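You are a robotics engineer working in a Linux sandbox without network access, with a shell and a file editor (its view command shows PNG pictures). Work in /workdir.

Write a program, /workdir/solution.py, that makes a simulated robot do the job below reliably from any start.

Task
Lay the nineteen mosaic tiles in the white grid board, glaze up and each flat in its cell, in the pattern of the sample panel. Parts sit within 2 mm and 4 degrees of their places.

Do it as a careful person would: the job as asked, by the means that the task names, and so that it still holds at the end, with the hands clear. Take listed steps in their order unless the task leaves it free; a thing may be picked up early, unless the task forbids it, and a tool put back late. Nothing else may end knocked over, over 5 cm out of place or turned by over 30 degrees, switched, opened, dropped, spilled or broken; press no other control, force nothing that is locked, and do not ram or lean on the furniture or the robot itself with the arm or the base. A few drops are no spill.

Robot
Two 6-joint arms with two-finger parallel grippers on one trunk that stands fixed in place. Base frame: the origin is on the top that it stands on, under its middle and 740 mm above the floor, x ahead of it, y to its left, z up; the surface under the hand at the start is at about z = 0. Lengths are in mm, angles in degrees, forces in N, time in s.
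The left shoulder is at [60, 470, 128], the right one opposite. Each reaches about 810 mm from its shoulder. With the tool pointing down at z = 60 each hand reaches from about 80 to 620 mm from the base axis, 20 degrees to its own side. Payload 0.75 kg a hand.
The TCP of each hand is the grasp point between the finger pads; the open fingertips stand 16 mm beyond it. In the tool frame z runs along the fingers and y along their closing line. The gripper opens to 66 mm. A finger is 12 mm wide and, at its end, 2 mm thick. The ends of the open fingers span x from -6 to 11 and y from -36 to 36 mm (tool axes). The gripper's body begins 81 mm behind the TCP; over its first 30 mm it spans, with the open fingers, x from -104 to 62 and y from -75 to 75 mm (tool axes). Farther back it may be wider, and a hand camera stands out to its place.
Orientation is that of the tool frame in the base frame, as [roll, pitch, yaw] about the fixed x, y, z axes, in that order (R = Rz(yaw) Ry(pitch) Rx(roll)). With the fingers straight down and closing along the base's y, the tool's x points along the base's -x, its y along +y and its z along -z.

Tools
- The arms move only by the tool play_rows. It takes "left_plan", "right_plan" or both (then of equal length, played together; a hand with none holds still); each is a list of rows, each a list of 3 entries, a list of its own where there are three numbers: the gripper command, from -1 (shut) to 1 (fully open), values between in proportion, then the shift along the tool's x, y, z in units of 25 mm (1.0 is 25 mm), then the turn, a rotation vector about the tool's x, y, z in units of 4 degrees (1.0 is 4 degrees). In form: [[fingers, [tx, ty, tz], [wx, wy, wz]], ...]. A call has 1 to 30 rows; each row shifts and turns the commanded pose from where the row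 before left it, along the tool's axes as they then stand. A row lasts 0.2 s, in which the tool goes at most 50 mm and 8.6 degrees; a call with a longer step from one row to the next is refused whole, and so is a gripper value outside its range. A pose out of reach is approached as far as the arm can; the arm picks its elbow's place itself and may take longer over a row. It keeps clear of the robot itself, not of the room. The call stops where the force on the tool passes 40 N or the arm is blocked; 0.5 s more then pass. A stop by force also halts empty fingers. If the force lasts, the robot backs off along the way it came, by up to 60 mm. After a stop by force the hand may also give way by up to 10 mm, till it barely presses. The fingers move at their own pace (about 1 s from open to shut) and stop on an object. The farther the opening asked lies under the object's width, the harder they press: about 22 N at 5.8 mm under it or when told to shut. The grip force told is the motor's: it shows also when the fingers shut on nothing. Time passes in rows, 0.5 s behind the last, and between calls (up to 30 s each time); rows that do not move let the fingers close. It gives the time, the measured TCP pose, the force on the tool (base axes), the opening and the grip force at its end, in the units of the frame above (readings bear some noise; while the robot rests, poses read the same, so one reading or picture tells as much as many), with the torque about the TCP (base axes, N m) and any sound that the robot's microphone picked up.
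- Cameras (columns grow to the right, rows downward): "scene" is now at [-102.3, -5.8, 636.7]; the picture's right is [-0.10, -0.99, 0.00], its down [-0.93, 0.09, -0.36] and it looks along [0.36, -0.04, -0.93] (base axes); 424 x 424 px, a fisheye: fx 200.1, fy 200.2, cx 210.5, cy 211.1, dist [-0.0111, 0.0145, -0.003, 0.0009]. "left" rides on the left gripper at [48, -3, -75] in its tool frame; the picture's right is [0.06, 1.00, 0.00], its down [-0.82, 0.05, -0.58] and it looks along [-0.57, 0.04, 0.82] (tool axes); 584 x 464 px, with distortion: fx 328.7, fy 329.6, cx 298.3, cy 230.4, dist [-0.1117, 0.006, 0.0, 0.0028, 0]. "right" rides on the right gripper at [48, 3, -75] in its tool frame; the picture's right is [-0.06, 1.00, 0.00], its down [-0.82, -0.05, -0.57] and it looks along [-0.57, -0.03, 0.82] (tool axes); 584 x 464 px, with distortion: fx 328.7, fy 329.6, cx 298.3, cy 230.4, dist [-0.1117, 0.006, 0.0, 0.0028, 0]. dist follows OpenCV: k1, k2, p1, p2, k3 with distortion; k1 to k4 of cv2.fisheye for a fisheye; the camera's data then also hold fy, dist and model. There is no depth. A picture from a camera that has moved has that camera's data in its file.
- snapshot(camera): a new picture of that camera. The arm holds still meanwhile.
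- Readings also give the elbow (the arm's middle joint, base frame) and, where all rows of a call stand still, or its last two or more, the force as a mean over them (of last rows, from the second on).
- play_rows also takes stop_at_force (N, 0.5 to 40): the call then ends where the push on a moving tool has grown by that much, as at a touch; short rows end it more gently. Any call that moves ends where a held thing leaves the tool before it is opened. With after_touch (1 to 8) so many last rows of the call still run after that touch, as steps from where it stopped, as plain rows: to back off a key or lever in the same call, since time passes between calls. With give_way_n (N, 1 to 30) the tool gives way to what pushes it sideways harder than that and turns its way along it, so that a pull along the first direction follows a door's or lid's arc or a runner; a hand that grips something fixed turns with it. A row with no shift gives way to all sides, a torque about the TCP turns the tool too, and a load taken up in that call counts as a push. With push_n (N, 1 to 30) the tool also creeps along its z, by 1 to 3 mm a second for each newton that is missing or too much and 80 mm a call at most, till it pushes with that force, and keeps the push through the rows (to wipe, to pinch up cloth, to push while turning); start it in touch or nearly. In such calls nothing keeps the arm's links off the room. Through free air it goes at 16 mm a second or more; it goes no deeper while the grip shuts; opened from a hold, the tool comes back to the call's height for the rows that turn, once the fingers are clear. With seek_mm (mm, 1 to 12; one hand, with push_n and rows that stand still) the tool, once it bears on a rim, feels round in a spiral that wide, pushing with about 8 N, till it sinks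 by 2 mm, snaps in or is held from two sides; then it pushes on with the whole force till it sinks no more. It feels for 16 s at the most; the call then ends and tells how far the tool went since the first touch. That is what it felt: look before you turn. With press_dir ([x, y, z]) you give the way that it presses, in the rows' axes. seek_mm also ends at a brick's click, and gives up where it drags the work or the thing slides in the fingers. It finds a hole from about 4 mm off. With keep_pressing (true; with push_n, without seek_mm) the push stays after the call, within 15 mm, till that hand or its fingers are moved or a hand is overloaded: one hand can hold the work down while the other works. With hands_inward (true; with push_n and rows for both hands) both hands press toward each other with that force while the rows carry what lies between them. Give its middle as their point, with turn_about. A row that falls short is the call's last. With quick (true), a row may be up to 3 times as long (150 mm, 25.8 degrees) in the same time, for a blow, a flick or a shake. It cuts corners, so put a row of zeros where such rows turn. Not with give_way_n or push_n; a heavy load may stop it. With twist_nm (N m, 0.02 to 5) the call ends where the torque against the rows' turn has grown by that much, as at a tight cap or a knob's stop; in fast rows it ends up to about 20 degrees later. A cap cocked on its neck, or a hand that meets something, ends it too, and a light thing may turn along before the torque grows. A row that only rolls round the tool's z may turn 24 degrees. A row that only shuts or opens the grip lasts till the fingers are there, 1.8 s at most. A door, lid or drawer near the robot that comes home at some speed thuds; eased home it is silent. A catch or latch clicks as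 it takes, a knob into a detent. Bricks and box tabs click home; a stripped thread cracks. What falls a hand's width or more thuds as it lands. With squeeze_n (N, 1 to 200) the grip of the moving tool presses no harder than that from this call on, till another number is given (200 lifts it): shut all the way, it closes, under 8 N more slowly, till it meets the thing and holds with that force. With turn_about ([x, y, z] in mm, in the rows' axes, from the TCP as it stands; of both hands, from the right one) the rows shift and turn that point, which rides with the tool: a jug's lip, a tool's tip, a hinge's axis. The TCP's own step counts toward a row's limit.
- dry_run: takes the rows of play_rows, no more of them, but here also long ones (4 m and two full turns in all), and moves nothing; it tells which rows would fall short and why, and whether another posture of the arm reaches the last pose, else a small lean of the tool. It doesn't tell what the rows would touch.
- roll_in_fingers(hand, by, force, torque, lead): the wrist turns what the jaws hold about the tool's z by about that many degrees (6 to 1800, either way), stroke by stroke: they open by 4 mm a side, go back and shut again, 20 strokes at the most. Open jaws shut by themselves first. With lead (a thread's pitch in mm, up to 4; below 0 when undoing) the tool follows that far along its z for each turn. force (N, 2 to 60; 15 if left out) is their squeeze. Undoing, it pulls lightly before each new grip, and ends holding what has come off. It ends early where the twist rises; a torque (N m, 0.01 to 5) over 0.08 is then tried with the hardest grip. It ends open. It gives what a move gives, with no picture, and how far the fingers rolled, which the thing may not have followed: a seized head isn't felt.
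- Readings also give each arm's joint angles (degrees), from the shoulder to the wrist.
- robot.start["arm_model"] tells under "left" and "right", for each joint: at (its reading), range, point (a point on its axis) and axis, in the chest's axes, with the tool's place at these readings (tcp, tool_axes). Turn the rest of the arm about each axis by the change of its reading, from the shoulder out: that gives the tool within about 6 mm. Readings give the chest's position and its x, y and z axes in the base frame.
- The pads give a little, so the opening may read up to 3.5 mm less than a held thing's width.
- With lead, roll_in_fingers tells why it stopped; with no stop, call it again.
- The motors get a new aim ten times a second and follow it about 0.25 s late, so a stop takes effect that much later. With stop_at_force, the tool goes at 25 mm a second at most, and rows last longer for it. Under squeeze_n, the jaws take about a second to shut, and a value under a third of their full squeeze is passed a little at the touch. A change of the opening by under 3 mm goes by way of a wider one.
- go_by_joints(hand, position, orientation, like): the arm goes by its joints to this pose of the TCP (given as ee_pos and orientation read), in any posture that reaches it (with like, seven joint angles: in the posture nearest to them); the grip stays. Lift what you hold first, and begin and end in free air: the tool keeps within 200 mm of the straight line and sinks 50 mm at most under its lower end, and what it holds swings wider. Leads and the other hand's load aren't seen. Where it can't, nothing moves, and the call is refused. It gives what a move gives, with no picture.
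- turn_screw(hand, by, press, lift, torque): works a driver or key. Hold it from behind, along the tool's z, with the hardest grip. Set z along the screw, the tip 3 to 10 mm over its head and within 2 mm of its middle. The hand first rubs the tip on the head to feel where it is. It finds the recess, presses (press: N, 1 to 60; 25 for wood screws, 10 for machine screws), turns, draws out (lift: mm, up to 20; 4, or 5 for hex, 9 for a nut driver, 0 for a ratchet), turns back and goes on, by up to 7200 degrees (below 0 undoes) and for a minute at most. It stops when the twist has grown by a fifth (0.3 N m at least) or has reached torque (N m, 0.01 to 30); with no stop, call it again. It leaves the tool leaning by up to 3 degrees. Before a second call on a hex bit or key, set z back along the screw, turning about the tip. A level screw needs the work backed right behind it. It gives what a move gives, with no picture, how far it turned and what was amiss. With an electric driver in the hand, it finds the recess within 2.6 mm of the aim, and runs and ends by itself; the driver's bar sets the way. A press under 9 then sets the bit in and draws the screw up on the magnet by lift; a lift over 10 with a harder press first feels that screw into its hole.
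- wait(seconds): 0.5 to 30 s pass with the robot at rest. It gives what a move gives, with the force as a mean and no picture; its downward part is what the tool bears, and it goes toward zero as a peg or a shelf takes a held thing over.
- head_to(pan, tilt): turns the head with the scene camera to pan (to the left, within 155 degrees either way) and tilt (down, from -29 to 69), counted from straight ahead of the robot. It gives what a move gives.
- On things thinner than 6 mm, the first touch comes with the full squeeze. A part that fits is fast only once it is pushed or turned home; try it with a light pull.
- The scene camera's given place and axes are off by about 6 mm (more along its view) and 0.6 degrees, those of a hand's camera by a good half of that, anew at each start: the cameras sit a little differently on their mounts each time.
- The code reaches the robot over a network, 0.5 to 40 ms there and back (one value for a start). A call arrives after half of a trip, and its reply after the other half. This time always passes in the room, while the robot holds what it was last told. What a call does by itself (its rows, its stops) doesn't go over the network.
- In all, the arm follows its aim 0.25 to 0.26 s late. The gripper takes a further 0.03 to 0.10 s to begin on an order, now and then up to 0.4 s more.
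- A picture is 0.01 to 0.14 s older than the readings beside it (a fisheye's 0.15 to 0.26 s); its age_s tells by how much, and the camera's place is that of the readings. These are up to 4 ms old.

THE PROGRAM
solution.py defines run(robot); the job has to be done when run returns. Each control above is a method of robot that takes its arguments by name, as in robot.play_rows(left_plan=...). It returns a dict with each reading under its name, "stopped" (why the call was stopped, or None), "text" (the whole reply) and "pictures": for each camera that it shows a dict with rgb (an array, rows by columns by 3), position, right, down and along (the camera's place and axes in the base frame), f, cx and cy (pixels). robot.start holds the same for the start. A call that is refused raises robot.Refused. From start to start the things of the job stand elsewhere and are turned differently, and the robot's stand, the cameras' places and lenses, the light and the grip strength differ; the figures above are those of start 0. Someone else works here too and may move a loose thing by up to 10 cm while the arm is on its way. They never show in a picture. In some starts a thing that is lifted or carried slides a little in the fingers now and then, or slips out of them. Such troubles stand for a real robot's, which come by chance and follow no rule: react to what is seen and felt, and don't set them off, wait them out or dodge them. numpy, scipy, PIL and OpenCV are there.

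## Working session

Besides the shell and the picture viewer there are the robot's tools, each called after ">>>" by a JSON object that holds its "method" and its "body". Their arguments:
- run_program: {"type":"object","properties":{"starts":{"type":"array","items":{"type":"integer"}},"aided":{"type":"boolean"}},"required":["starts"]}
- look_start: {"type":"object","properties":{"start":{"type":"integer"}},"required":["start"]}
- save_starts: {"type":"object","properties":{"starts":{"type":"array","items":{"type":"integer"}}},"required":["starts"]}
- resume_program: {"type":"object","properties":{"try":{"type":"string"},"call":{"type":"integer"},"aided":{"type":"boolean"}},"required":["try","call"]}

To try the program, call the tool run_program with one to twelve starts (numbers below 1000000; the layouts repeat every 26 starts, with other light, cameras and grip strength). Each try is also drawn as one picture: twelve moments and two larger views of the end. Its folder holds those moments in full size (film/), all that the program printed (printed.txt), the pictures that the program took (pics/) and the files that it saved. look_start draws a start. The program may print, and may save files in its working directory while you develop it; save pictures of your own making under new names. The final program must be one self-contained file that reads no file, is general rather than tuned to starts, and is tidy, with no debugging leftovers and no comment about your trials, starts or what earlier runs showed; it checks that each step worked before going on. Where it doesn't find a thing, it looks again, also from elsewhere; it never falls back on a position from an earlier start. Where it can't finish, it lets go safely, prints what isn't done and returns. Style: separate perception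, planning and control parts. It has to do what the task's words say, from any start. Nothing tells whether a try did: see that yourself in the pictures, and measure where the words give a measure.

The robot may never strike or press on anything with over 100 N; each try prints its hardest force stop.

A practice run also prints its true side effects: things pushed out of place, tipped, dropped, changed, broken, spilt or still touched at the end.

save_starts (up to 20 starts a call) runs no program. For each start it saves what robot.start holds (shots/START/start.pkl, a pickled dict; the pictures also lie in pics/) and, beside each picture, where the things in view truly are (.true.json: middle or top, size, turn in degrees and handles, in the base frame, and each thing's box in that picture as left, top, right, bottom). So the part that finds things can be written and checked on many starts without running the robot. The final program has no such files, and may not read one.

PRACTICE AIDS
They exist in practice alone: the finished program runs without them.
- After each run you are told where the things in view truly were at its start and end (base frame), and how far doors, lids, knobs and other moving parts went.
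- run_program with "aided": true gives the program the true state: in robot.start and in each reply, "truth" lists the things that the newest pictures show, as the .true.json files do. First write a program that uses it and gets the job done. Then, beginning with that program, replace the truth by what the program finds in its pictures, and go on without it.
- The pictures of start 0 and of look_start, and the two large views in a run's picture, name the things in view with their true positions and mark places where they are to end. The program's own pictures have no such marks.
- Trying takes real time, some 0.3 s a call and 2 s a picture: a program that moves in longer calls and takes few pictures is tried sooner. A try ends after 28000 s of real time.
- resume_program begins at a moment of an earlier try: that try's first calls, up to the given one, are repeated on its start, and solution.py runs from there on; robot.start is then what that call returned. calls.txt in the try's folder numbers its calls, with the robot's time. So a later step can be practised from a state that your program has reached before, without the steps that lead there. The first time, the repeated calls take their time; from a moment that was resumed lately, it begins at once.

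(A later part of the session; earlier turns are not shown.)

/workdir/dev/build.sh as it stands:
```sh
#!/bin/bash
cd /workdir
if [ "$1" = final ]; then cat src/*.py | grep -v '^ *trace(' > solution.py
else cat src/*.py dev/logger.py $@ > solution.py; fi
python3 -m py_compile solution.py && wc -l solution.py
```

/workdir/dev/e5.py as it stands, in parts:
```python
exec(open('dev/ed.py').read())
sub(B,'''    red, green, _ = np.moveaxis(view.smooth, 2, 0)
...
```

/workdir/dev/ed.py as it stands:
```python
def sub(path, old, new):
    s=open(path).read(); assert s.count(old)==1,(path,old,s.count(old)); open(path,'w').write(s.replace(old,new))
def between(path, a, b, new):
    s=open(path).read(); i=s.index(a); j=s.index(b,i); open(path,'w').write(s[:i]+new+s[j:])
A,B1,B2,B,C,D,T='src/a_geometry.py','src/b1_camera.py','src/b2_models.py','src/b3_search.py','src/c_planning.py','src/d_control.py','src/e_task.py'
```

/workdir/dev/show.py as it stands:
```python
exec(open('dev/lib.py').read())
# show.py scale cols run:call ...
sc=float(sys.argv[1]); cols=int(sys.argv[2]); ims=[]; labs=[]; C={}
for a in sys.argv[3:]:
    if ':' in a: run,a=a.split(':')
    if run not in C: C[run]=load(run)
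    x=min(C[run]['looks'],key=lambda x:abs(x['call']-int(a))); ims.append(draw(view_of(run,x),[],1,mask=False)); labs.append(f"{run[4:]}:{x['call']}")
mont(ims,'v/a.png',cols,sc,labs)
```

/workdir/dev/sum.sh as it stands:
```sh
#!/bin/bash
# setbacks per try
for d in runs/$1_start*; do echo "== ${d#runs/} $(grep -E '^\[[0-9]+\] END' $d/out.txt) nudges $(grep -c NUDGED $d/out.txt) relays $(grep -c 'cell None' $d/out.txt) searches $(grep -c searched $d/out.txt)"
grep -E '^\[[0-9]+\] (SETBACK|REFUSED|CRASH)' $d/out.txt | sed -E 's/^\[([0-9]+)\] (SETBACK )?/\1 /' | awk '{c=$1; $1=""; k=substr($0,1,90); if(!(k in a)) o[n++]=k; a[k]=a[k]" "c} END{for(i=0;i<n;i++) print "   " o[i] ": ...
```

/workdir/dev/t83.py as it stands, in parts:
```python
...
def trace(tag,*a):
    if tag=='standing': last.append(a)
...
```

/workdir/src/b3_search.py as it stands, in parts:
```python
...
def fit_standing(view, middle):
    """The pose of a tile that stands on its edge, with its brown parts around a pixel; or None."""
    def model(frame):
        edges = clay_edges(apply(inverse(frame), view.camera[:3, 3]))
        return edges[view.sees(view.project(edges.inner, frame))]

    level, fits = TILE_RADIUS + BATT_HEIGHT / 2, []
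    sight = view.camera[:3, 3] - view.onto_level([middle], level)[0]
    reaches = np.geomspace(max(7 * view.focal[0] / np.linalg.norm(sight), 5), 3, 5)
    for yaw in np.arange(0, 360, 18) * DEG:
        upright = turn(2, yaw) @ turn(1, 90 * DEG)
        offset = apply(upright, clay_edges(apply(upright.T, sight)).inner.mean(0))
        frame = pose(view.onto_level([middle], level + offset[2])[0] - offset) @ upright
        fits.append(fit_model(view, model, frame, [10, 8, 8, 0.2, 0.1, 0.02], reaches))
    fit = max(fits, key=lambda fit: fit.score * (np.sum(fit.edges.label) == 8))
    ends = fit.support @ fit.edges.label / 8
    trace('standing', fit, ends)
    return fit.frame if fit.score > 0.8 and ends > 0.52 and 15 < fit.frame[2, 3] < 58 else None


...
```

```bash
cd /workdir && awk -F'[][]' '$2>=160 && $2<=215' runs/023_start1/out.txt | grep -vE "settled|board fit|held|lay " | cut -c1-170 | head -90
```

```text
[160] RESULT stand [381.3 296.7  26.2] ([381.0, 295.0, 41.0], 90)
[160] UPSET DONE
[162]   standing Fit(frame=array([[  0. ,   0.2,  -1. , 374.7],
[162]   tile white [479.4 351.9  15.8] 0 d 365 err [-9.6  1.9  5.5] true tilt 0
[162]   tile green [480.2 436.7   6.4] 0 d 376 err [-4.8  1.8 -3.9] true tilt 0
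[162]   tile blue [364.6 413.8  22.5] 0 d 327 err [105.6   3.9  -2.7] true tilt 0
[162]   tile green [368.6 600.2   7.2] 0 d 402 err [ 93.6  31.2 -13. ] true tilt 20
[162]   tile white [253.5 410.1  27.8] 0 d 328 err [-5.5  0.1  2.5] true tilt 0
[162]   tile blue [267.7 574.2  15.4] 20 d 384 err [-7.3  3.5 -4.5] true tilt 20
[164]   standing Fit(frame=array([[  0.1,  -0. ,   1. , 408.5],
[164]   tile blue [ 558.3 -108.3   17.3] 21 d 513 err [-4.5  5.7 -1.6] true tilt 19
[164]   tile green [ 400.3 -113.8   19. ] 2 d 439 err [130.3  18.4 -27.2] true tilt 90
[164]   tile white [383.6 304.1  28.3] 42 d 363 err [ -0.7  10.1 -16.6] true tilt 90
[168]   standing Fit(frame=array([[   0. ,   -0.5,   -0.9,  264.4],
[168]   standing Fit(frame=array([[  -0. ,    0.9,    0.4,  355.7],
[168]   tile blue [ 566.3 -110.9   15.5] 19 d 494 err [ 3.6  3.1 -3.4] true tilt 19
[168]   tile green [ 404.5 -108.9   18. ] 1 d 397 err [134.5  23.2 -28.2] true tilt 90
[168]   tile blue [ 271.8 -221.5   22.3] 0 d 326 err [  1.8 -89.5 -24. ] true tilt 90
[168]   tile blue [ 286.4 -407.6    6.6] 0 d 380 err [ 0.4 -0.5 -3.7] true tilt 0
[168]   tile green [ 141.1 -292.3    6.9] 0 d 349 err [-0.9  0.7 -3.3] true tilt 0
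[170]   tile green [ 399.4 -108.8   19.4] 0 d 366 err [129.4  23.2 -26.8] true tilt 90
[170]   tile green [ 454.5 -372.    18.8] 22 d 300 err [-0.5  0.9 -0.1] true tilt 20
[170]   tile white [ 413.4 -258.6   22.7] 0 d 297 err [-1.6  1.5 -2.6] true tilt 0
[172]   tile green [ 454.2 -370.8   16.9] 20 d 383 err [-0.8  2.  -2. ] true tilt 20
[172]   tile blue [ 283.9 -404.8    5.5] 0 d 341 err [-2.1  2.2 -4.8] true tilt 0
[172]   tile blue [ 269.6 -217.7   18.6] 0 d 402 err [ -0.4 -85.7 -27.6] true tilt 90
[176]   standing Fit(frame=array([[  -0. ,   -0.7,   -0.7,  265.2],
[176]   tile green [ 454.8 -372.2   16.6] 22 d 337 err [-0.1  0.7 -2.3] true tilt 20
[176]   tile white [ 413.4 -258.5   23. ] 0 d 336 err [-1.6  1.5 -2.2] true tilt 0
[176]   tile blue [ 269.5 -219.6   19.2] 0 d 351 err [ -0.4 -87.6 -27.1] true tilt 90
[176]   tile blue [ 561.5 -118.5   20.5] 20 d 458 err [-1.3 -4.8  1.6] true tilt 19
[178]   standing Fit(frame=array([[   0. ,   -0.1,    1. ,  360.4],
[178]   tile blue [ 189.  -106.    22.3] 0 d 321 err [ 0.  2. -3.] true tilt 0
[178]   tile blue [ 273.6 -221.4   22.3] 0 d 334 err [  3.5 -89.4 -24. ] true tilt 90
[178]   tile white [ 414.1 -258.    26. ] 0 d 409 err [-0.9  2.   0.8] true tilt 0
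[180]   tile green [ 407.1 -110.    19.7] 0 d 428 err [137.2  22.  -26.5] true tilt 90
[180]   tile blue [ 190.1 -105.5   22.2] 0 d 311 err [ 1.1  2.5 -3. ] true tilt 0
[180]   tile blue [ 274.8 -221.1   21.6] 0 d 340 err [  4.8 -89.1 -24.6] true tilt 90
[184]   tile blue [ 186.1 -112.2   17.7] 0 d 517 err [-2.9 -4.2 -7.5] true tilt 0
[184]   tile blue [371.7 419.6  16.5] 0 d 409 err [112.8   9.6  -8.7] true tilt 0
[184]   tile white [254.7 412.3  25.7] 0 d 353 err [-4.3  2.2  0.5] true tilt 0
[184]   tile white [146.9 337.2  17.6] 0 d 331 err [-3.2  1.2  7.3] true tilt 0
[186]   standing Fit(frame=array([[  0.1,   0.4,  -0.9,  87. ],
[186]   tile green [370.  596.8   5.8] 0 d 416 err [ 95.   27.9 -14.5] true tilt 20
[186]   tile blue [268.8 570.   15.7] 20 d 358 err [-6.1 -0.8 -4.2] true tilt 20
[186]   tile white [173.2 572.8  28.3] 18 d 328 err [-7.6 -5.8 10.4] true tilt 17
[186]   tile white [144.5 336.2  15.3] 0 d 364 err [-5.5  0.2  5.1] true tilt 0
[186]   tile green [480.2 433.9   6.8] 1 d 473 err [-4.9 -1.  -3.4] true tilt 0
[186]   searched 19 {}
[190]   standing Fit(frame=array([[  -0. ,   -0.5,   -0.9,  264.4],
[196] TIPPING [ 268.9 -130.1   36.8] [ 0.9 -0.5 -0. ] 1
[197]   opening 0 0.0
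[204]   standing Fit(frame=array([[   0. ,    0. ,    1. ,  535.9],
[204]   tile blue [ 186.8 -104.8   21.5] 1 d 267 err [-2.3  3.2 -3.7] true tilt 0
[204]   tile green [ 293.3 -144.    22.9] 0 d 231 err [-0.7  2.  -2.3] true tilt 0
[204]   tile green [ 401.9 -110.2   22.4] 0 d 257 err [107.9  35.8  -2.8] true tilt 0
[204]   tile blue [ 272.  -221.2   23.9] 1 d 237 err [-22.  -75.1  -1.3] true tilt 0
[204] MOVE 0 left green [370.  596.8   5.8] tilt 0 grip 0 0.0 0 cell 18 cost -1.4
[208]   standing Fit(frame=array([[  0. ,  -1. ,  -0.1, 398.7],
[208]   standing Fit(frame=array([[  0.1,  -1. ,  -0. , 333.8],
[208]   tile green [369.4 597.6   9.5] 1 d 161 err [ 94.4  28.7 -10.8] true tilt 20
[208]   aim 0.0 0.0 5 0 1
[210]   near [ 0.1  0.4 -0.6] 1.0 [369.5 597.8  10.5]
[211]   opening 59.0 58.8
```

```bash
cd /workdir && grep -E "MOVE|SETBACK|TIPP|TURNED|searched|ADOPT|IN CELL" runs/023_start1/out.txt | cut -c1-170; awk -F'[][]' '$2>=380 && $2<=400' runs/023_start1/out.txt | cut -c1-170 | head -40
```

```text
[80]   searched 19 {}
[95] SETBACK exp the fingers don't get down beside a tile
[111] TURNED [ 359.6 -326.5   60. ] 100 [  -8.5   18.3  122.4   59.6   87.2 -140.9]
[186]   searched 19 {}
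[196] TIPPING [ 268.9 -130.1   36.8] [ 0.9 -0.5 -0. ] 1
[204] MOVE 0 left green [370.  596.8   5.8] tilt 0 grip 0 0.0 0 cell 18 cost -1.4
[232] MOVE 1 left blue [364.6 413.8  22.5] tilt 0 grip 0 0.0 0 cell 17 cost -1.0
[253] MOVE 2 left blue [268.8 570.   15.7] tilt 20 grip 10 0.0 0 cell 15 cost -0.8
[275] MOVE 3 left green [480.2 436.7   6.4] tilt 0 grip 0 0.0 0 cell 16 cost -1.0
[298] MOVE 4 left white [254.7 412.3  25.7] tilt 0 grip 0 0.0 0 cell 14 cost -0.4
[323] MOVE 5 right green [ 401.9 -110.2   22.4] tilt 0 grip -20 0.0 0 cell 11 cost 3.1
[358] MOVE 6 left white [479.4 351.9  15.8] tilt 0 grip 10 0.0 0 cell 13 cost 0.3
[385] MOVE 7 left white [383.6 304.1  28.3] tilt 42 grip 20 0.0 0 cell 10 cost 2.8
[387] SETBACK a tile is no longer where it was
[390]   searched 12 {}
[390] MOVE 7 right white [ 413.4 -258.6   22.7] tilt 0 grip 20 0.0 0 cell 10 cost 3.9
[417] MOVE 8 left blue [ 186.8 -104.8   21.5] tilt 1 grip 10 0.0 0 cell 12 cost 1.0
[441] MOVE 9 right blue [ 272.  -221.2   23.9] tilt 1 grip -10 0.0 0 cell 6 cost 1.2
[467] MOVE 10 left white [146.9 337.2  17.6] tilt 0 grip 20 0.0 0 cell 8 cost 4.0
[495] MOVE 11 left white [173.2 572.8  28.3] tilt 18 grip 20 0.0 0 cell 5 cost 4.6
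[518] MOVE 12 right green [ 293.3 -144.    22.9] tilt 0 grip -20 0.0 0 cell 7 cost 3.7
[547] MOVE 13 right green [ 141.1 -292.3    6.9] tilt 0 grip 10 0.0 0 cell 2 cost 2.0
[581] MOVE 14 right blue [ 283.9 -404.8    5.5] tilt 0 grip 0 0.0 0 cell 3 cost 1.3
[592] SETBACK lay: the right arm was stopped: stopped in row 8 (right hand): the held thing left the tool; the commanded pose is now the measured one
[592] SETBACK the right arm was stopped: stopped in row 8 (right hand): the held thing left the tool; the commanded pose is now the measured one
[596] MOVE 14 right blue [ 282.3 -404.4    8.7] tilt 0 grip 0 0.0 0 cell 3 cost 1.3
[627] MOVE 15 right blue [ 561.5 -118.5   20.5] tilt 20 grip 30 0.0 0 cell 1 cost 6.4
[627] SETBACK no clear way for the right arm
[627] MOVE 15 right blue [ 561.5 -118.5   20.5] tilt 20 grip 30 0 9 cell 1 cost 11.9
[630] MOVE 15 right blue [ 561.7 -111.1   18.7] tilt 18 grip 25 6 9 cell 1 cost 14.0
[657] MOVE 16 right green [ 454.5 -372.    18.8] tilt 22 grip 10 0.0 0 cell 0 cost 1.9
[682] MOVE 17 left clay [363.3 257.4  14.7] tilt 0 grip 35 0.0 0 cell None cost 5.1
[686] MOVE 17 left clay [364.5 259.1  18.4] tilt 29 grip 45 0.0 0 cell None cost -1.3
[706] TURNED [313.1 387.6  60. ] 40 [ -62.6   -3.   144.1   64.1   74.1 -139.2]
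[708] MOVE 17 left white [291.5 370.3  24.5] tilt 0 grip 0 0.0 0 cell 4 cost -0.2
[732] MOVE 18 right clay [ 361.4 -380.    13.2] tilt 0 grip 35 0.0 0 cell None cost 5.4
[736] MOVE 18 right clay [ 359.7 -378.2    9.6] tilt 0 grip 35 0.0 0 cell None cost 6.3
[752] TURNED [ 143.7 -160.    60. ] 0 [112.4  17.1 124.1 -65.1  87.8 146.3]
[754] MOVE 18 left orange [ 111.3 -163.9    9.4] tilt 0 grip 20 0.0 0 cell 9 cost 3.9
[383]   board fit 0.91 244 rival -0.25 offset 0.6
[383]   board [311.1  95.4  16.6] 90.19 0.5
[385]   board fit 0.88 226 rival -0.22 offset 1.3
[385]   board [310.8  95.6  15.1] 90.13 0.35
[385]   merit 0.89 0.89
[385] SEATING 13 white [-0.5  0.2  0. ] [-0.   0.   0.2] true [361.0, 120.0, 21.0] tilt 0
[385] MOVE 7 left white [383.6 304.1  28.3] tilt 42 grip 20 0.0 0 cell 10 cost 2.8
[387]   standing Fit(frame=array([[  0.1,  -0.6,  -0.8, 379.3],
[387] SETBACK a tile is no longer where it was
[390]   board fit 0.88 137 rival -0.44 offset 4.0
[390]   tile clay [363.3 257.4  14.7] 0 d 345 err [-4.6  0.4 -5.5] true tilt 156
[390]   searched 12 {}
[390] MOVE 7 right white [ 413.4 -258.6   22.7] tilt 0 grip 20 0.0 0 cell 10 cost 3.9
[394]   tile white [ 414.2 -258.5   24.7] 0 d 160 err [-0.8  1.6 -0.6] true tilt 0
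[394]   aim 0.6 0.6 0 0 3
[396]   near [3.4 0.2 0.6] 0.2 [ 413.9 -258.6   25.1]
[397]   down [1.2 1.  4.4]
[398]   settled 1 0.81 [-0.8 -0.9 -1.  -0.5  0.4 -0.1]
[399]   opening 0 50.2
```

```bash
cd /workdir && python3 - <<'EOF'
exec(open('dev/ed.py').read())
sub(B,"trace('standing', fit, ends)","trace('standing', fit.frame[:3, 3], round(fit.score, 2), round(ends, 2))")
EOF
f(){ awk -F'[][]' -v a=$2 -v b=$3 '$2>=a && $2<=b' runs/023_start$1/out.txt | grep -vE "settled|board fit|standing" | cut -c1-170; echo ------; }; f 2 340 356; f 3 630 665; f 6 503 512; f 9 712 735
```

```text
[342]   board [317.4 106.   15.7] 179.38 0.86
[344]   board [317.  106.4  16.1] 179.26 0.68
[344]   merit 0.9 0.9
[344] SEATING 8 white [0.5 0.2 0. ] [ 0.   0.  -0.3] true [348.0, 151.0, 21.0] tilt 0
[344] MOVE 6 left blue [ 286.9 -112.3   20.5] tilt 1 grip -20 0.0 0 cell 3 cost 3.0
[346]   tile blue [ 285.8 -114.8   24.7] 1 d 161 err [ 2.7  0.3 -0.5] true tilt 0
[346]   aim 0.6 0.6 0 0 0
[348] SETBACK a tile can't be made out from close by
[349] MOVE 6 left blue [ 285.8 -114.8   24.7] tilt 1 grip 30 0.0 0 cell 3 cost 7.4
[352] SETBACK a tile is no longer where it was
------
[632]   held fit 0.75 0.75 30
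[632]   held tips [ 0.1  0.  -8.1] pitch 0.1 roll 0.1 yaw -0.0 w 49.9
[632]   board [304.   81.   14.7] 90.53 0.22
[632]   lay 1 [-0.2  0.6  0.5 -0.4 -0.1 -0.3]
[632] RELEASE [-0.2  0.6  0.5 -0.4 -0.1 -0.3]
[633]   opening 55.5 55.8
[637]   board [303.5  81.3  14.9] 90.7 0.17
[639]   board [304.3  81.9  15.8] 90.47 0.38
[639]   merit 0.87 0.87
[639] SEATING 1 blue [-0. -0. -0.] [ 0.  -0.   0.2] true [304.0, 26.0, 21.0] tilt 0
[639] MOVE 17 right green [ 180.2 -355.2   15.8] tilt 25 grip 30 0.0 0 cell 0 cost 6.4
[641]   tile green [ 182.3 -359.4   16.3] 19 d 159 err [ 3.  -0.2 -4.7] true tilt 25
[641]   aim 0.8 0.8 0 0 2
[643]   near [-3.6 -0.1 -3.7] 11.6 [ 182.9 -359.4   18.9]
[644]   down [0.9 0.6 3.6]
[646]   opening 0 50.2
[648]   held fit 0.51 0.98 35
[648]   held tips [  0.6   1.8 -11.6] pitch 42.7 roll 9.2 yaw 0.7 w 50.2
[648] SETBACK lay: a tile can't be laid the way it is held
[649]   held fit 0.98 0.98 35
[649]   held tips [  0.6   1.8 -11.7] pitch 42.7 roll 9.3 yaw 0.7 w 50.2
[649] SETBACK lay: a tile can't be laid the way it is held
[650]   held fit 0.98 0.98 35
[650]   held tips [  0.6   1.8 -11.7] pitch 42.8 roll 9.3 yaw 0.7 w 50.2
[650] SETBACK lay: a tile can't be laid the way it is held
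[650] SETBACK a tile can't be laid the way it is held
[653]   opening 55.5 55.1
[656]   tile green [194.6 -41.7  24. ] 0 d 131 err [ 0.6  0.3 -2.2] true tilt 0
[656] MOVE 17 left green [194.6 -41.7  24. ] tilt 0 grip 0 0.0 0 cell 0 cost 0.7
[661]   tile green [195.6 -39.5  24.2] 0 d 164 err [ 1.6  2.5 -2. ] true tilt 0
[661]   aim 0.0 0.0 0 0 1
[663]   near [-0.7 -0.4 -3.2] 0.2 [195.7 -39.4  24.7]
[664]   down [ 0.8 -0.   0.9]
[665]   opening 0 49.9
------
[504]   board [366.7  94.1  16.6] 89.12 0.54
[504]   merit 0.94 0.94
[504] SEATING 2 green [ 0.1 -0.1 -0. ] [-0.  -0.   0.2] true [268.0, 41.0, 21.0] tilt 0
[504] MOVE 13 right white [ 622.3 -121.4   17.4] tilt 36 grip -10 0.0 0 cell 4 cost 3.7
[507]   tile white [ 637.8 -171.    14.3] 0 d 175 err [-1.2 -8.   4. ] true tilt 0
[507] SETBACK a tile is no longer where it was
[507] MOVE 13 right white [ 637.8 -171.    14.3] tilt 0 grip -20 0.0 0 cell 4 cost 4.2
[510]   tile white [ 637.6 -172.3   12.5] 1 d 169 err [-1.4 -9.3  2.3] true tilt 0
[510]   aim 1.3 1.3 0 0 2
[512]   near [ 1.1  0.3 -0.8] 0.6 [ 638.  -172.8   12.4]
------
[716]   tile clay [150.9 -43.8   8.5] 0 d 176 err [ 2.  -1.8 -1.7] true tilt 180
[716]   aim 1.9 0.3 0 0 1
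[716] MOVE 18 left clay [150.9 -43.8   8.5] tilt 0 grip 35 0.0 0 cell None cost 6.7
[718]   tile clay [153.8 -39.8  18. ] 1 d 159 err [4.8 2.3 7.7] true tilt 180
[718]   aim 4.5 inf 0 0 2
[720]   near [-2.9  3.2 -1.7] 12.9 [154.8 -41.9  19.8]
[721]   down [2.6 0.6 3. ]
[723]   opening 0 0.2
[724]   opening 66.0 65.9
[724] SETBACK the fingers didn't close on a tile
[725] MOVE 18 right clay [154.8 -41.9  19.8] tilt 13 grip 35 0.0 0 cell None cost 6.3
[731]   tile clay [131.1 -32.5   9.7] 1 d 177 err [ 1.1  0.5 -0.6] true tilt 180
[731]   aim inf inf 0 0 4
[731] MOVE 18 left clay [131.1 -32.5   9.7] tilt 1 grip 35 0.0 0 cell None cost 6.9
------
```

```bash
cd /workdir && rm -f v/a.png; python3 dev/show.py 0.8 3 023_start2:346 023_start2:348 023_start2:352 023_start9:716 023_start9:718 023_start9:720; awk -F'[][]' '$2>=345 && $2<=375' runs/023_start2/out.txt | cut -c1-170 | head -40
```

```text
[346]   tile blue [ 285.8 -114.8   24.7] 1 d 161 err [ 2.7  0.3 -0.5] true tilt 0
[346]   aim 0.6 0.6 0 0 0
[348] SETBACK a tile can't be made out from close by
[349] MOVE 6 left blue [ 285.8 -114.8   24.7] tilt 1 grip 30 0.0 0 cell 3 cost 7.4
[352]   standing Fit(frame=array([[  -0. ,    0.9,   -0.5,  231.8],
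[352] SETBACK a tile is no longer where it was
[357]   board fit 0.93 273 rival -0.22 offset 2.2
[357]   tile blue [ 381.8 -129.6   20.3] 1 d 342 err [ 2.8  3.5 -5. ] true tilt 0
[357]   tile blue [ 369.  -231.3   19.3] 1 d 341 err [ 4.   1.7 -5.9] true tilt 0
[357]   tile orange [ 199.8 -134.    12.1] 0 d 327 err [ 0.7 -0.   1.9] true tilt 0
[357]   searched 13 {}
[357] MOVE 6 left blue [ 381.8 -129.6   20.3] tilt 1 grip -30 0.0 0 cell 3 cost 7.1
[362]   tile blue [ 382.8 -132.1   24.9] 1 d 164 err [ 3.7  1.  -0.3] true tilt 0
[362]   aim 2.0 2.0 0 0 1
[364]   near [ 2.8 -0.7 -1.4] 0.5 [ 381.6 -130.5   25.6]
[365]   down [0.1 0.  4.5]
[366]   settled 1 0.26 [ 0.1 -0.5 -0.2  0.4  0.1  0. ]
[367]   opening 0 49.9
[369]   held fit 0.95 0.95 30
[369]   held tips [-0.4  0.1 -7.1] pitch -31.7 roll -0.1 yaw 0.0 w 49.9
[371]   held fit 0.81 0.81 30
[371]   held tips [-0.4  0.1 -7.1] pitch -31.7 roll -0.1 yaw 0.0 w 49.9
[371]   board fit 0.84 116 rival -0.22 offset 1.3
[371]   board [317.1 106.6  15.2] 179.24 0.45
[371]   lay 0 [ 0.1  1.2 34.8  0.1 -0.6  0.1]
[373]   settled 1 0.55 [-0.2  0.3 -0.   0.3  0.3  0.1]
[374]   held fit 0.68 0.68 30
[374]   held tips [-0.4  0.1 -7.1] pitch -31.7 roll -0.1 yaw 0.0 w 49.9
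[374]   board fit 0.84 111 rival -0.22 offset 0.2
[374]   board [317.2 106.2  14.7] 179.44 0.65
[374]   lay 1 [ 0.5 -0.2  0.2 -0.2 -0.1 -0.3]
[374] RELEASE [ 0.5 -0.2  0.2 -0.2 -0.1 -0.3]
[375]   opening 55.5 55.7
```

View /workdir/v/a.png

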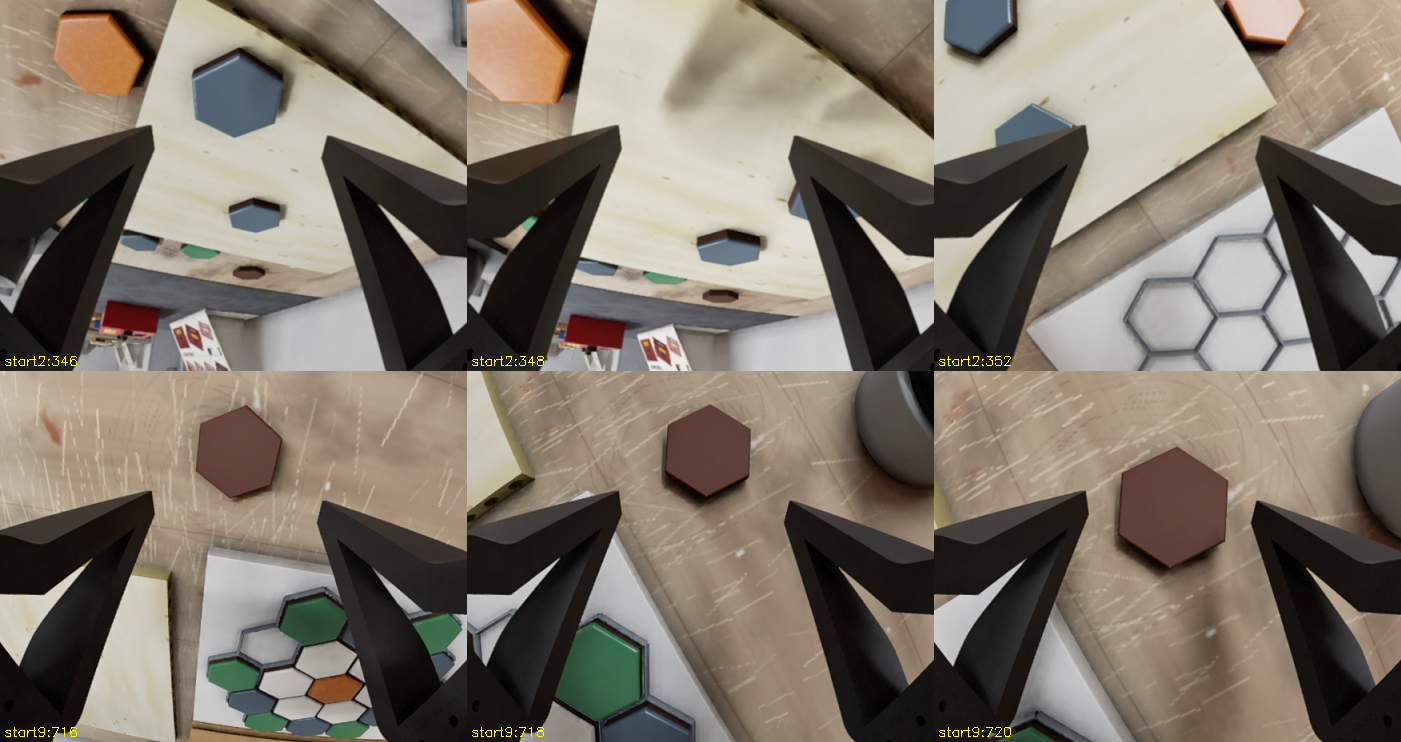

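```bash
cd /workdir && rm -rf src_v7 && cp -r src src_v7 && dev/build.sh dev/exp10.py
```

```text
2219 solution.py
```

>>> {"method": "run_program", "body": {"starts": [2,12,20,7,14,17,22,24], "aided": true}}

```text
start 2: the program ran to its end; ended at 1463 s after 883 calls; force stops 0; side effects: none; picture: runs/024_start2/film.png
truly, at the start (base frame, mm): grid board middle [319.0, 104.0, 10.0], turned -2.0 degrees; mosaic tile middle [216.0, -299.0, 15.0], turned -122.0 degrees; mosaic tile middle [521.0, 312.0, 14.0], turned -60.0 degrees; mosaic tile middle [394.0, -135.0, 20.0], turned -54.0 degrees; mosaic tile middle [283.0, 331.0, 20.0], turned -93.0 degrees; mosaic tile middle [365.0, -233.0, 20.0], turned -147.0 degrees; mosaic tile middle [359.0, -381.0, 5.0], turned 50.0 degrees; mosaic tile middle [283.0, 418.0, 20.0], turned -96.0 degrees; mosaic tile middle [199.0, -134.0, 5.0], turned 112.0 degrees; mosaic tile middle [194.0, 521.0, 5.0], turned 164.0 degrees; mosaic tile middle [549.0, -119.0, 20.0], turned 165.0 degrees; mosaic tile middle [283.0, -115.0, 20.0], turned 84.0 degrees; mosaic tile middle [564.0, -239.0, 20.0], turned -165.0 degrees; mosaic tile middle [272.0, -399.0, 5.0], turned 1.0 degrees; mosaic tile middle [382.0, 320.0, 20.0], turned 71.0 degrees; mosaic tile middle [639.0, -139.0, 5.0], turned -39.0 degrees
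truly, at the end (base frame, mm): grid board middle [319.0, 104.0, 10.0], turned -2.0 degrees; mosaic tile middle [429.0, 101.0, 21.0], turned 119.0 degrees; mosaic tile middle [322.0, 199.0, 21.0], turned 57.0 degrees; mosaic tile middle [377.0, 199.0, 21.0], turned 178.0 degrees; mosaic tile middle [235.0, 59.0, 21.0], turned 58.0 degrees; mosaic tile middle [292.0, 153.0, 21.0], turned 118.0 degrees; mosaic tile middle [289.0, 57.0, 21.0], turned 118.0 degrees; mosaic tile middle [400.0, 54.0, 21.0], turned 118.0 degrees; mosaic tile middle [209.0, 108.0, 21.0], turned 58.0 degrees; mosaic tile middle [348.0, 150.0, 21.0], turned -62.0 degrees; mosaic tile middle [319.0, 104.0, 21.0], turned -61.0 degrees; mosaic tile middle [374.0, 102.0, 21.0], turned 119.0 degrees; mosaic tile middle [261.0, 10.0, 21.0], turned 179.0 degrees; mosaic tile middle [403.0, 150.0, 21.0], turned 178.0 degrees; mosaic tile middle [345.0, 55.0, 21.0], turned 178.0 degrees; mosaic tile middle [263.0, 106.0, 21.0], turned 58.0 degrees
All 19 tiles lie flat in their cells.

start 12: the program ran to its end; ended at 1401 s after 865 calls; force stops 0; side effects: none; picture: runs/024_start12/film.png
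truly, at the start (base frame, mm): grid board middle [333.0, 99.0, 10.0], turned -95.0 degrees; mosaic tile middle [405.0, -411.0, 5.0], turned 88.0 degrees; mosaic tile middle [483.0, 475.0, 20.0], turned -169.0 degrees; mosaic tile middle [395.0, 332.0, 20.0], turned 162.0 degrees; mosaic tile middle [258.0, -304.0, 20.0], turned 93.0 degrees; mosaic tile middle [304.0, 600.0, 5.0], turned 121.0 degrees; mosaic tile middle [395.0, 502.0, 20.0], turned 47.0 degrees; mosaic tile middle [601.0, -182.0, 14.0], turned 167.0 degrees; mosaic tile middle [330.0, -391.0, 16.0], turned -176.0 degrees; mosaic tile middle [192.0, 317.0, 5.0], turned -1.0 degrees; mosaic tile middle [481.0, -152.0, 20.0], turned -39.0 degrees; mosaic tile middle [524.0, 564.0, 13.0], turned -26.0 degrees; mosaic tile middle [243.0, -388.0, 15.0], turned -101.0 degrees; mosaic tile middle [438.0, -337.0, 20.0], turned -99.0 degrees; mosaic tile middle [384.0, -161.0, 20.0], turned -55.0 degrees; mosaic tile middle [406.0, 592.0, 5.0], turned 40.0 degrees
truly, at the end (base frame, mm): grid board middle [333.0, 99.0, 10.0], turned -95.0 degrees; mosaic tile middle [233.0, 52.0, 21.0], turned 85.0 degrees; mosaic tile middle [294.0, 186.0, 21.0], turned 85.0 degrees; mosaic tile middle [343.0, 208.0, 21.0], turned -156.0 degrees; mosaic tile middle [278.0, 20.0, 21.0], turned -155.0 degrees; mosaic tile middle [339.0, 153.0, 21.0], turned 85.0 degrees; mosaic tile middle [378.0, 67.0, 21.0], turned 85.0 degrees; mosaic tile middle [373.0, 12.0, 21.0], turned -155.0 degrees; mosaic tile middle [424.0, 34.0, 21.0], turned -35.0 degrees; mosaic tile middle [383.0, 122.0, 21.0], turned -35.0 degrees; mosaic tile middle [334.0, 99.0, 21.0], turned 85.0 degrees; mosaic tile middle [283.0, 76.0, 21.0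], turned 25.0 degrees; mosaic tile middle [323.0, -12.0, 21.0], turned -155.0 degrees; mosaic tile middle [428.0, 90.0, 21.0], turned 25.0 degrees; mosaic tile middle [328.0, 44.0, 21.0], turned 25.0 degrees; mosaic tile middle [288.0, 130.0, 21.0], turned -35.0 degrees
All 19 tiles lie flat in their cells.

start 20: the program ran to its end; ended at 1462 s after 892 calls; force stops 0; side effects: none; picture: runs/024_start20/film.png
truly, at the start (base frame, mm): grid board middle [253.0, 114.0, 10.0], turned 175.0 degrees; mosaic tile middle [273.0, -286.0, 20.0], turned -94.0 degrees; mosaic tile middle [459.0, 379.0, 20.0], turned -17.0 degrees; mosaic tile middle [231.0, -130.0, 19.0], turned -102.0 degrees; mosaic tile middle [553.0, 525.0, 5.0], turned 6.0 degrees; mosaic tile middle [334.0, 337.0, 20.0], turned 121.0 degrees; mosaic tile middle [375.0, -285.0, 20.0], turned -8.0 degrees; mosaic tile middle [273.0, -400.0, 5.0], turned -178.0 degrees; mosaic tile middle [565.0, -218.0, 20.0], turned 176.0 degrees; mosaic tile middle [204.0, -211.0, 5.0], turned 179.0 degrees; mosaic tile middle [453.0, -345.0, 20.0], turned 177.0 degrees; mosaic tile middle [487.0, -247.0, 20.0], turned -67.0 degrees; mosaic tile middle [241.0, 474.0, 20.0], turned 122.0 degrees; mosaic tile middle [449.0, -130.0, 20.0], turned -58.0 degrees; mosaic tile middle [187.0, 312.0, 5.0], turned 92.0 degrees; mosaic tile middle [332.0, -138.0, 20.0], turned 144.0 degrees
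truly, at the end (base frame, mm): grid board middle [253.0, 114.0, 10.0], turned 175.0 degrees; mosaic tile middle [189.0, 24.0, 21.0], turned 55.0 degrees; mosaic tile middle [175.0, 170.0, 21.0], turned 115.0 degrees; mosaic tile middle [207.0, 215.0, 21.0], turned -125.0 degrees; mosaic tile middle [244.0, 19.0, 21.0], turned 174.0 degrees; mosaic tile middle [285.0, 160.0, 21.0], turned 174.0 degrees; mosaic tile middle [198.0, 120.0, 21.0], turned -126.0 degrees; mosaic tile middle [340.0, 154.0, 21.0], turned 175.0 degrees; mosaic tile middle [299.0, 14.0, 21.0], turned 175.0 degrees; mosaic tile middle [220.0, 70.0, 21.0], turned 114.0 degrees; mosaic tile middle [253.0, 114.0, 21.0], turned 114.0 degrees; mosaic tile middle [230.0, 165.0, 21.0], turned 115.0 degrees; mosaic tile middle [363.0, 103.0, 21.0], turned 55.0 degrees; mosaic tile middle [166.0, 75.0, 21.0], turned -126.0 degrees; mosaic tile middle [275.0, 65.0, 21.0], turned -65.0 degrees; mosaic tile middle [308.0, 109.0, 21.0], turned 54.0 degrees
All 19 tiles lie flat in their cells.

start 7: the program ran to its end; ended at 1355 s after 876 calls; force stops 0; side effects: none; picture: runs/024_start7/film.png
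truly, at the start (base frame, mm): grid board middle [337.0, 96.0, 10.0], turned -92.0 degrees; mosaic tile middle [283.0, -313.0, 20.0], turned -100.0 degrees; mosaic tile middle [193.0, 507.0, 5.0], turned 45.0 degrees; mosaic tile middle [593.0, 320.0, 5.0], turned -172.0 degrees; mosaic tile middle [356.0, -113.0, 20.0], turned -53.0 degrees; mosaic tile middle [362.0, 524.0, 20.0], turned 13.0 degrees; mosaic tile middle [208.0, 331.0, 5.0], turned 114.0 degrees; mosaic tile middle [411.0, -234.0, 20.0], turned -117.0 degrees; mosaic tile middle [214.0, -136.0, 14.0], turned 126.0 degrees; mosaic tile middle [323.0, 377.0, 20.0], turned 121.0 degrees; mosaic tile middle [584.0, -170.0, 20.0], turned -17.0 degrees; mosaic tile middle [545.0, 442.0, 5.0], turned -179.0 degrees; mosaic tile middle [264.0, -406.0, 5.0], turned -59.0 degrees; mosaic tile middle [414.0, -328.0, 20.0], turned 58.0 degrees; mosaic tile middle [541.0, -266.0, 20.0], turned -124.0 degrees; mosaic tile middle [277.0, 562.0, 16.0], turned 90.0 degrees
truly, at the end (base frame, mm): grid board middle [337.0, 96.0, 10.0], turned -92.0 degrees; mosaic tile middle [240.0, 44.0, 21.0], turned -92.0 degrees; mosaic tile middle [433.0, 93.0, 21.0], turned -92.0 degrees; mosaic tile middle [244.0, 154.0, 21.0], turned -152.0 degrees; mosaic tile middle [388.0, 178.0, 21.0], turned 148.0 degrees; mosaic tile middle [340.0, 151.0, 21.0], turned -92.0 degrees; mosaic tile middle [386.0, 122.0, 21.0], turned 28.0 degrees; mosaic tile middle [241.0, 99.0, 21.0], turned -152.0 degrees; mosaic tile middle [435.0, 148.0, 21.0], turned 88.0 degrees; mosaic tile middle [384.0, 67.0, 21.0], turned 88.0 degrees; mosaic tile middle [338.0, 97.0, 21.0], turned 88.0 degrees; mosaic tile middle [290.0, 126.0,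 21.0], turned 88.0 degrees; mosaic tile middle [334.0, -15.0, 21.0], turned 28.0 degrees; mosaic tile middle [286.0, 15.0, 21.0], turned 28.0 degrees; mosaic tile middle [335.0, 42.0, 21.0], turned -92.0 degrees; mosaic tile middle [288.0, 70.0, 21.0], turned 88.0 degrees
All 19 tiles lie flat in their cells.

start 14: the program ran to its end; ended at 1384 s after 852 calls; force stops 0; side effects: none; picture: runs/024_start14/film.png
truly, at the start (base frame, mm): grid board middle [359.0, 89.0, 10.0], turned -93.0 degrees; mosaic tile middle [228.0, -314.0, 17.0], turned -171.0 degrees; mosaic tile middle [515.0, 476.0, 16.0], turned 136.0 degrees; mosaic tile middle [589.0, 350.0, 5.0], turned 0.0 degrees; mosaic tile middle [503.0, -382.0, 14.0], turned -108.0 degrees; mosaic tile middle [372.0, 510.0, 20.0], turned -6.0 degrees; mosaic tile middle [228.0, 300.0, 18.0], turned 100.0 degrees; mosaic tile middle [292.0, -389.0, 5.0], turned -95.0 degrees; mosaic tile middle [433.0, -165.0, 20.0], turned -111.0 degrees; mosaic tile middle [199.0, 545.0, 5.0], turned -38.0 degrees; mosaic tile middle [534.0, -188.0, 20.0], turned 105.0 degrees; mosaic tile middle [392.0, 424.0, 20.0], turned 103.0 degrees; mosaic tile middle [325.0, -138.0, 20.0], turned 159.0 degrees; mosaic tile middle [517.0, -291.0, 20.0], turned 71.0 degrees; mosaic tile middle [637.0, -121.0, 5.0], turned -92.0 degrees; mosaic tile middle [490.0, 578.0, 13.0], turned 53.0 degrees
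truly, at the end (base frame, mm): grid board middle [359.0, 89.0, 10.0], turned -93.0 degrees; mosaic tile middle [451.0, 28.0, 21.0], turned 27.0 degrees; mosaic tile middle [411.0, 168.0, 21.0], turned 87.0 degrees; mosaic tile middle [267.0, 150.0, 21.0], turned 147.0 degrees; mosaic tile middle [455.0, 83.0, 21.0], turned 27.0 degrees; mosaic tile middle [363.0, 144.0, 21.0], turned 147.0 degrees; mosaic tile middle [409.0, 113.0, 21.0], turned 27.0 degrees; mosaic tile middle [402.0, 4.0, 21.0], turned -153.0 degrees; mosaic tile middle [458.0, 138.0, 21.0], turned -92.0 degrees; mosaic tile middle [406.0, 58.0, 21.0], turned -153.0 degrees; mosaic tile middle [359.0, 89.0, 21.0], turned -153.0 degrees; mosaic tile middle [312.0, 120.0, 21.0], turned 27.0 degrees; mosaic tile middle [352.0, -22.0, 21.0], turned 147.0 degrees; mosaic tile middle [263.0, 95.0, 21.0], turned -153.0 degrees; mosaic tile middle [356.0, 34.0, 21.0], turned -33.0 degrees; mosaic tile middle [309.0, 64.0, 21.0], turned 87.0 degrees
All 19 tiles lie flat in their cells.

start 17: the program ran to its end; ended at 1238 s after 789 calls; force stops 0; side effects: none; picture: runs/024_start17/film.png
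truly, at the start (base frame, mm): grid board middle [257.0, 111.0, 10.0], turned 4.0 degrees; mosaic tile middle [193.0, -347.0, 20.0], turned -114.0 degrees; mosaic tile middle [225.0, 336.0, 20.0], turned -176.0 degrees; mosaic tile middle [319.0, -263.0, 20.0], turned -75.0 degrees; mosaic tile middle [139.0, 326.0, 5.0], turned -90.0 degrees; mosaic tile middle [350.0, -402.0, 5.0], turned 59.0 degrees; mosaic tile middle [531.0, -279.0, 20.0], turned 165.0 degrees; mosaic tile middle [519.0, -111.0, 20.0], turned -46.0 degrees; mosaic tile middle [209.0, 544.0, 20.0], turned 129.0 degrees; mosaic tile middle [213.0, -98.0, 20.0], turned 20.0 degrees; mosaic tile middle [410.0, -305.0, 20.0], turned -96.0 degrees; mosaic tile middle [418.0, -171.0, 20.0], turned -37.0 degrees; mosaic tile middle [193.0, -206.0, 20.0], turned -171.0 degrees; mosaic tile middle [218.0, 417.0, 20.0], turned -15.0 degrees; mosaic tile middle [323.0, -147.0, 20.0], turned 149.0 degrees; firing batt middle [366.0, -218.0, 8.0], turned -90.0 degrees
truly, at the end (base frame, mm): grid board middle [257.0, 111.0, 10.0], turned 4.0 degrees; mosaic tile middle [210.0, 11.0, 21.0], turned 4.0 degrees; mosaic tile middle [336.0, 165.0, 21.0], turned -175.0 degrees; mosaic tile middle [305.0, 210.0, 21.0], turned 124.0 degrees; mosaic tile middle [170.0, 152.0, 21.0], turned -116.0 degrees; mosaic tile middle [281.0, 160.0, 21.0], turned -116.0 degrees; mosaic tile middle [202.0, 107.0, 21.0], turned -115.0 degrees; mosaic tile middle [265.0, 16.0, 21.0], turned 3.0 degrees; mosaic tile middle [320.0, 19.0, 21.0], turned 124.0 degrees; mosaic tile middle [288.0, 65.0, 21.0], turned -176.0 degrees; mosaic tile middle [257.0, 111.0, 21.0], turned -55.0 degrees; mosaic tile middle [226.0, 156.0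, 21.0], turned 4.0 degrees; mosaic tile middle [368.0, 119.0, 21.0], turned 4.0 degrees; mosaic tile middle [178.0, 57.0, 21.0], turned 65.0 degrees; mosaic tile middle [234.0, 61.0, 21.0], turned -56.0 degrees; mosaic tile middle [313.0, 115.0, 21.0], turned -116.0 degrees
All 19 tiles lie flat in their cells.

start 22: the program ran to its end; ended at 1375 s after 859 calls; force stops 0; side effects: none; picture: runs/024_start22/film.png
truly, at the start (base frame, mm): grid board middle [292.0, -10.0, 10.0], turned -176.0 degrees; mosaic tile middle [206.0, -404.0, 5.0], turned 53.0 degrees; mosaic tile middle [524.0, 223.0, 13.0], turned 13.0 degrees; mosaic tile middle [358.0, 502.0, 5.0], turned 179.0 degrees; mosaic tile middle [185.0, -302.0, 5.0], turned 106.0 degrees; mosaic tile middle [450.0, 429.0, 20.0], turned -69.0 degrees; mosaic tile middle [185.0, 371.0, 5.0], turned -142.0 degrees; mosaic tile middle [558.0, -367.0, 20.0], turned 71.0 degrees; mosaic tile middle [334.0, -413.0, 20.0], turned 67.0 degrees; mosaic tile middle [365.0, 300.0, 20.0], turned -70.0 degrees; mosaic tile middle [581.0, -218.0, 20.0], turned 172.0 degrees; mosaic tile middle [251.0, 196.0, 20.0], turned 79.0 degrees; mosaic tile middle [258.0, -222.0, 20.0], turned -75.0 degrees; mosaic tile middle [340.0, -513.0, 5.0], turned 81.0 degrees; mosaic tile middle [434.0, -339.0, 20.0], turned 133.0 degrees; mosaic tile middle [549.0, 398.0, 5.0], turned -79.0 degrees
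truly, at the end (base frame, mm): grid board middle [292.0, -10.0, 10.0], turned -176.0 degrees; mosaic tile middle [244.0, -110.0, 21.0], turned 4.0 degrees; mosaic tile middle [299.0, -106.0, 21.0], turned 4.0 degrees; mosaic tile middle [340.0, 89.0, 21.0], turned -116.0 degrees; mosaic tile middle [371.0, 43.0, 21.0], turned 5.0 degrees; mosaic tile middle [316.0, 40.0, 21.0], turned -116.0 degrees; mosaic tile middle [268.0, -59.0, 21.0], turned -56.0 degrees; mosaic tile middle [378.0, -52.0, 21.0], turned -56.0 degrees; mosaic tile middle [181.0, -18.0, 21.0], turned -176.0 degrees; mosaic tile middle [237.0, -13.0, 21.0], turned 4.0 degrees; mosaic tile middle [292.0, -10.0, 21.0], turned -57.0 degrees; mosaic tile middle [347.0, -7.0, 21.0], turned 64.0 degrees; mosaic tile middle [402.0, -3.0, 21.0], turned 65.0 degrees; mosaic tile middle [213.0, -64.0, 21.0], turned 125.0 degrees; mosaic tile middle [323.0, -55.0, 21.0], turned 124.0 degrees; mosaic tile middle [261.0, 36.0, 21.0], turned 124.0 degrees
All 19 tiles lie flat in their cells.

start 24: the program ran to its end; ended at 2115 s after 1176 calls; force stops 0; side effects: none; picture: runs/024_start24/film.png
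truly, at the start (base frame, mm): grid board middle [345.0, 100.0, 10.0], turned -90.0 degrees; mosaic tile middle [249.0, -310.0, 14.0], turned 42.0 degrees; mosaic tile middle [219.0, 507.0, 14.0], turned -120.0 degrees; mosaic tile middle [448.0, -169.0, 20.0], turned 68.0 degrees; mosaic tile middle [285.0, 427.0, 20.0], turned -177.0 degrees; mosaic tile middle [563.0, -128.0, 20.0], turned 41.0 degrees; mosaic tile middle [574.0, -323.0, 20.0], turned 105.0 degrees; mosaic tile middle [188.0, 375.0, 5.0], turned 144.0 degrees; mosaic tile middle [313.0, -220.0, 20.0], turned -105.0 degrees; mosaic tile middle [409.0, 322.0, 20.0], turned 150.0 degrees; mosaic tile middle [193.0, -130.0, 5.0], turned -89.0 degrees; mosaic tile middle [470.0, -322.0, 20.0], turned -122.0 degrees; mosaic tile middle [552.0, -226.0, 20.0], turned 60.0 degrees; mosaic tile middle [325.0, 587.0, 5.0], turned -147.0 degrees; mosaic tile middle [317.0, -121.0, 20.0], turned 156.0 degrees; mosaic tile middle [577.0, 395.0, 5.0], turned 3.0 degrees
truly, at the end (base frame, mm): grid board middle [345.0, 100.0, 10.0], turned -90.0 degrees; mosaic tile middle [440.0, 44.0, 21.0], turned -90.0 degrees; mosaic tile middle [394.0, 182.0, 21.0], turned 150.0 degrees; mosaic tile middle [346.0, 210.0, 21.0], turned 90.0 degrees; mosaic tile middle [297.0, 17.0, 21.0], turned -151.0 degrees; mosaic tile middle [297.0, 73.0, 21.0], turned -150.0 degrees; mosaic tile middle [297.0, 128.0, 21.0], turned 30.0 degrees; mosaic tile middle [441.0, 99.0, 21.0], turned 30.0 degrees; mosaic tile middle [442.0, 154.0, 21.0], turned 150.0 degrees; mosaic tile middle [393.0, 71.0, 21.0], turned 29.0 degrees; mosaic tile middle [345.0, 100.0, 21.0], turned 150.0 degrees; mosaic tile middle [393.0, 127.0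, 21.0], turned 89.0 degrees; mosaic tile middle [250.0, 155.0, 21.0], turned 30.0 degrees; mosaic tile middle [393.0, 17.0, 21.0], turned 150.0 degrees; mosaic tile middle [345.0, 45.0, 21.0], turned 150.0 degrees; mosaic tile middle [346.0, 155.0, 21.0], turned 90.0 degrees
All 19 tiles lie flat in their cells.
```

```bash
cd /workdir && dev/sum.sh 024; ls runs/024_start24 runs/024_start24/film; ls dev | tr '\n' ' '
```

```text
== 024_start12 [865] END 19 1138 s real 191 s cpu nudges 2 relays 2 searches 1
    injected: 151 306 396 426 578 675
    the fingers didn't close on a tile: 409
    lay: a tile can't be laid the way it is held: 481 482 483
    a tile can't be laid the way it is held: 483
    lay: the cell or the tile has moved too far for the planned way: 525 643
== 024_start14 [852] END 19 1098 s real 172 s cpu nudges 2 relays 1 searches 1
    injected: 168 315 418 433 555 659
    the fingers don't get down beside a tile: 231 564
    the left arm was stopped: out of reach: 368
    lay: the cell or the tile has moved too far for the planned way: 631
== 024_start17 [789] END 19 1018 s real 153 s cpu nudges 0 relays 0 searches 1
    injected: 179 284 403 539 630
    lay: the left arm was stopped: stopped in row 25 (left hand): the held thing left the too: 299
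    a cell doesn't show its tile lying flat: 309
    lay: the cell or the tile has moved too far for the planned way: 602
== 024_start2 [883] END 19 1159 s real 209 s cpu nudges 1 relays 0 searches 3
    injected: 190 279 387 482 719
    lay: the left arm was stopped: stopped in row 6 (left hand): the held thing left the tool: 292
    the left arm was stopped: stopped in row 6 (left hand): the held thing left the tool; the: 292
    the fingers didn't close on a tile: 303
    a tile is no longer where it was: 438 464
    lay: the cell or the tile has moved too far for the planned way: 555 693
    the fingers don't get down beside a tile: 585
    the right arm fell short of its aim: 627
== 024_start20 [892] END 19 1107 s real 168 s cpu nudges 0 relays 0 searches 1
    lay: the left arm was stopped: stopped in row 14 (left hand): the held thing left the too: 121
    the left arm was stopped: stopped in row 14 (left hand): the held thing left the tool; th: 121
    injected: 217 345 420 472 616 711
    the fingers don't get down beside a tile: 303 320 760
    lay: a tile can't be laid the way it is held: 540 541 542
    a tile can't be laid the way it is held: 542
    lay: the cell or the tile has moved too far for the planned way: 681
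== 024_start22 [859] END 19 1076 s real 173 s cpu nudges 0 relays 0 searches 2
    lay: the left arm was stopped: stopped in row 7 (left hand): the held thing left the tool: 97
    the left arm was stopped: stopped in row 7 (left hand): the held thing left the tool; the: 97
    a tile can't be made out from close by: 104
    a tile is no longer where it was: 107
    injected: 203 307 390 446 564 664
    lay: the right arm was stopped: stopped in row 6 (right hand): the held thing left the to: 319
    the right arm was stopped: stopped in row 6 (right hand): the held thing left the tool; t: 319
    lay: the cell or the tile has moved too far for the planned way: 513 636
    the fingers don't get down beside a tile: 707
== 024_start24 [1176] END 19 1597 s real 314 s cpu nudges 0 relays 1 searches 4
    a tile can't be made out from close by: 153 246 276 598
    injected: 208 706 787 804 921 1016
    the fingers don't get down beside a tile: 258 270
    the fingers didn't close on a tile: 576 589 609
    a tile is no longer where it was: 612
    lay: the cell or the tile has moved too far for the planned way: 992
== 024_start7 [876] END 19 1092 s real 169 s cpu nudges 0 relays 0 searches 1
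    lay: the left arm was stopped: stopped in row 18 (left hand): the held thing left the too: 66
    the left arm was stopped: stopped in row 18 (left hand): the held thing left the tool; th: 66
    injected: 183 323 438 454 703
    a tile is no longer where it was: 251
    a tile can't be made out from close by: 460
    lay: the cell or the tile has moved too far for the planned way: 537 678
    the right arm was stopped: stopped in row 10 (right hand): the held thing left the tool; : 588
    lay: a tile can't be laid the way it is held: 651 652 653
    a tile can't be laid the way it is held: 653
    lay: the right arm was stopped: stopped in row 9 (right hand): the held thing left the to: 766
    the right arm was stopped: stopped in row 9 (right hand): the held thing left the tool; t: 766
runs/024_start24:
calls.txt
film
film.png
log.pkl
out.txt
pics
printed.txt
solution.py

runs/024_start24/film:
00_0s.png
01_56s.png
02_133s.png
03_227s.png
04_369s.png
05_570s.png
06_794s.png
07_973s.png
08_1173s.png
09_1444s.png
10_1777s.png
11_2115s.png
base0.py build.sh cal.pkl carry.pkl colours0.pkl colours1.pkl e0.pkl e1.pkl e1.py e2.py e3.py e4.py e5.py ed.py exp10.py exp11.py exp12.py exp13.py exp4.py exp5.py exp6.py exp7.py exp8.py exp9.py f0.pkl f1.pkl fr.pkl geo0.py h0.pkl h1.pkl kin0.py layouts.pkl lib.py lint.py logger.py mont.py ontable.pkl pairs.pkl plot.py raw.py seat.pkl settles.pkl show.py showp.py st.pkl sum.sh t1.py t10.py t11.py t12.py t13.py t14.py t15.py t16.py t17.py t18.py t19.py t2.py t20.py t21.py t22.py t23.py t24.py t25.py t26.py t27.py t28.py t29.py t3.py t30.py t31.py t32.py t33.py t34.py t35.py t36.py t37.py t38.py t39.py t4.py t40.py t41.py t42.py t43.py t44.py t45.py t46.py t47.py t48.py t49.py t5.py t50.py t51.py t52.py t53.py t54.py t55.py t56.py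 t57.py t58.py t59.py t6.py t60.py t61.py t62.py t63.py t64.py t65.py t66.py t67.py t68.py t69.py t7.py t70.py t71.py t8.py t80.py t81.py t82.py t83.py t9.py 
```

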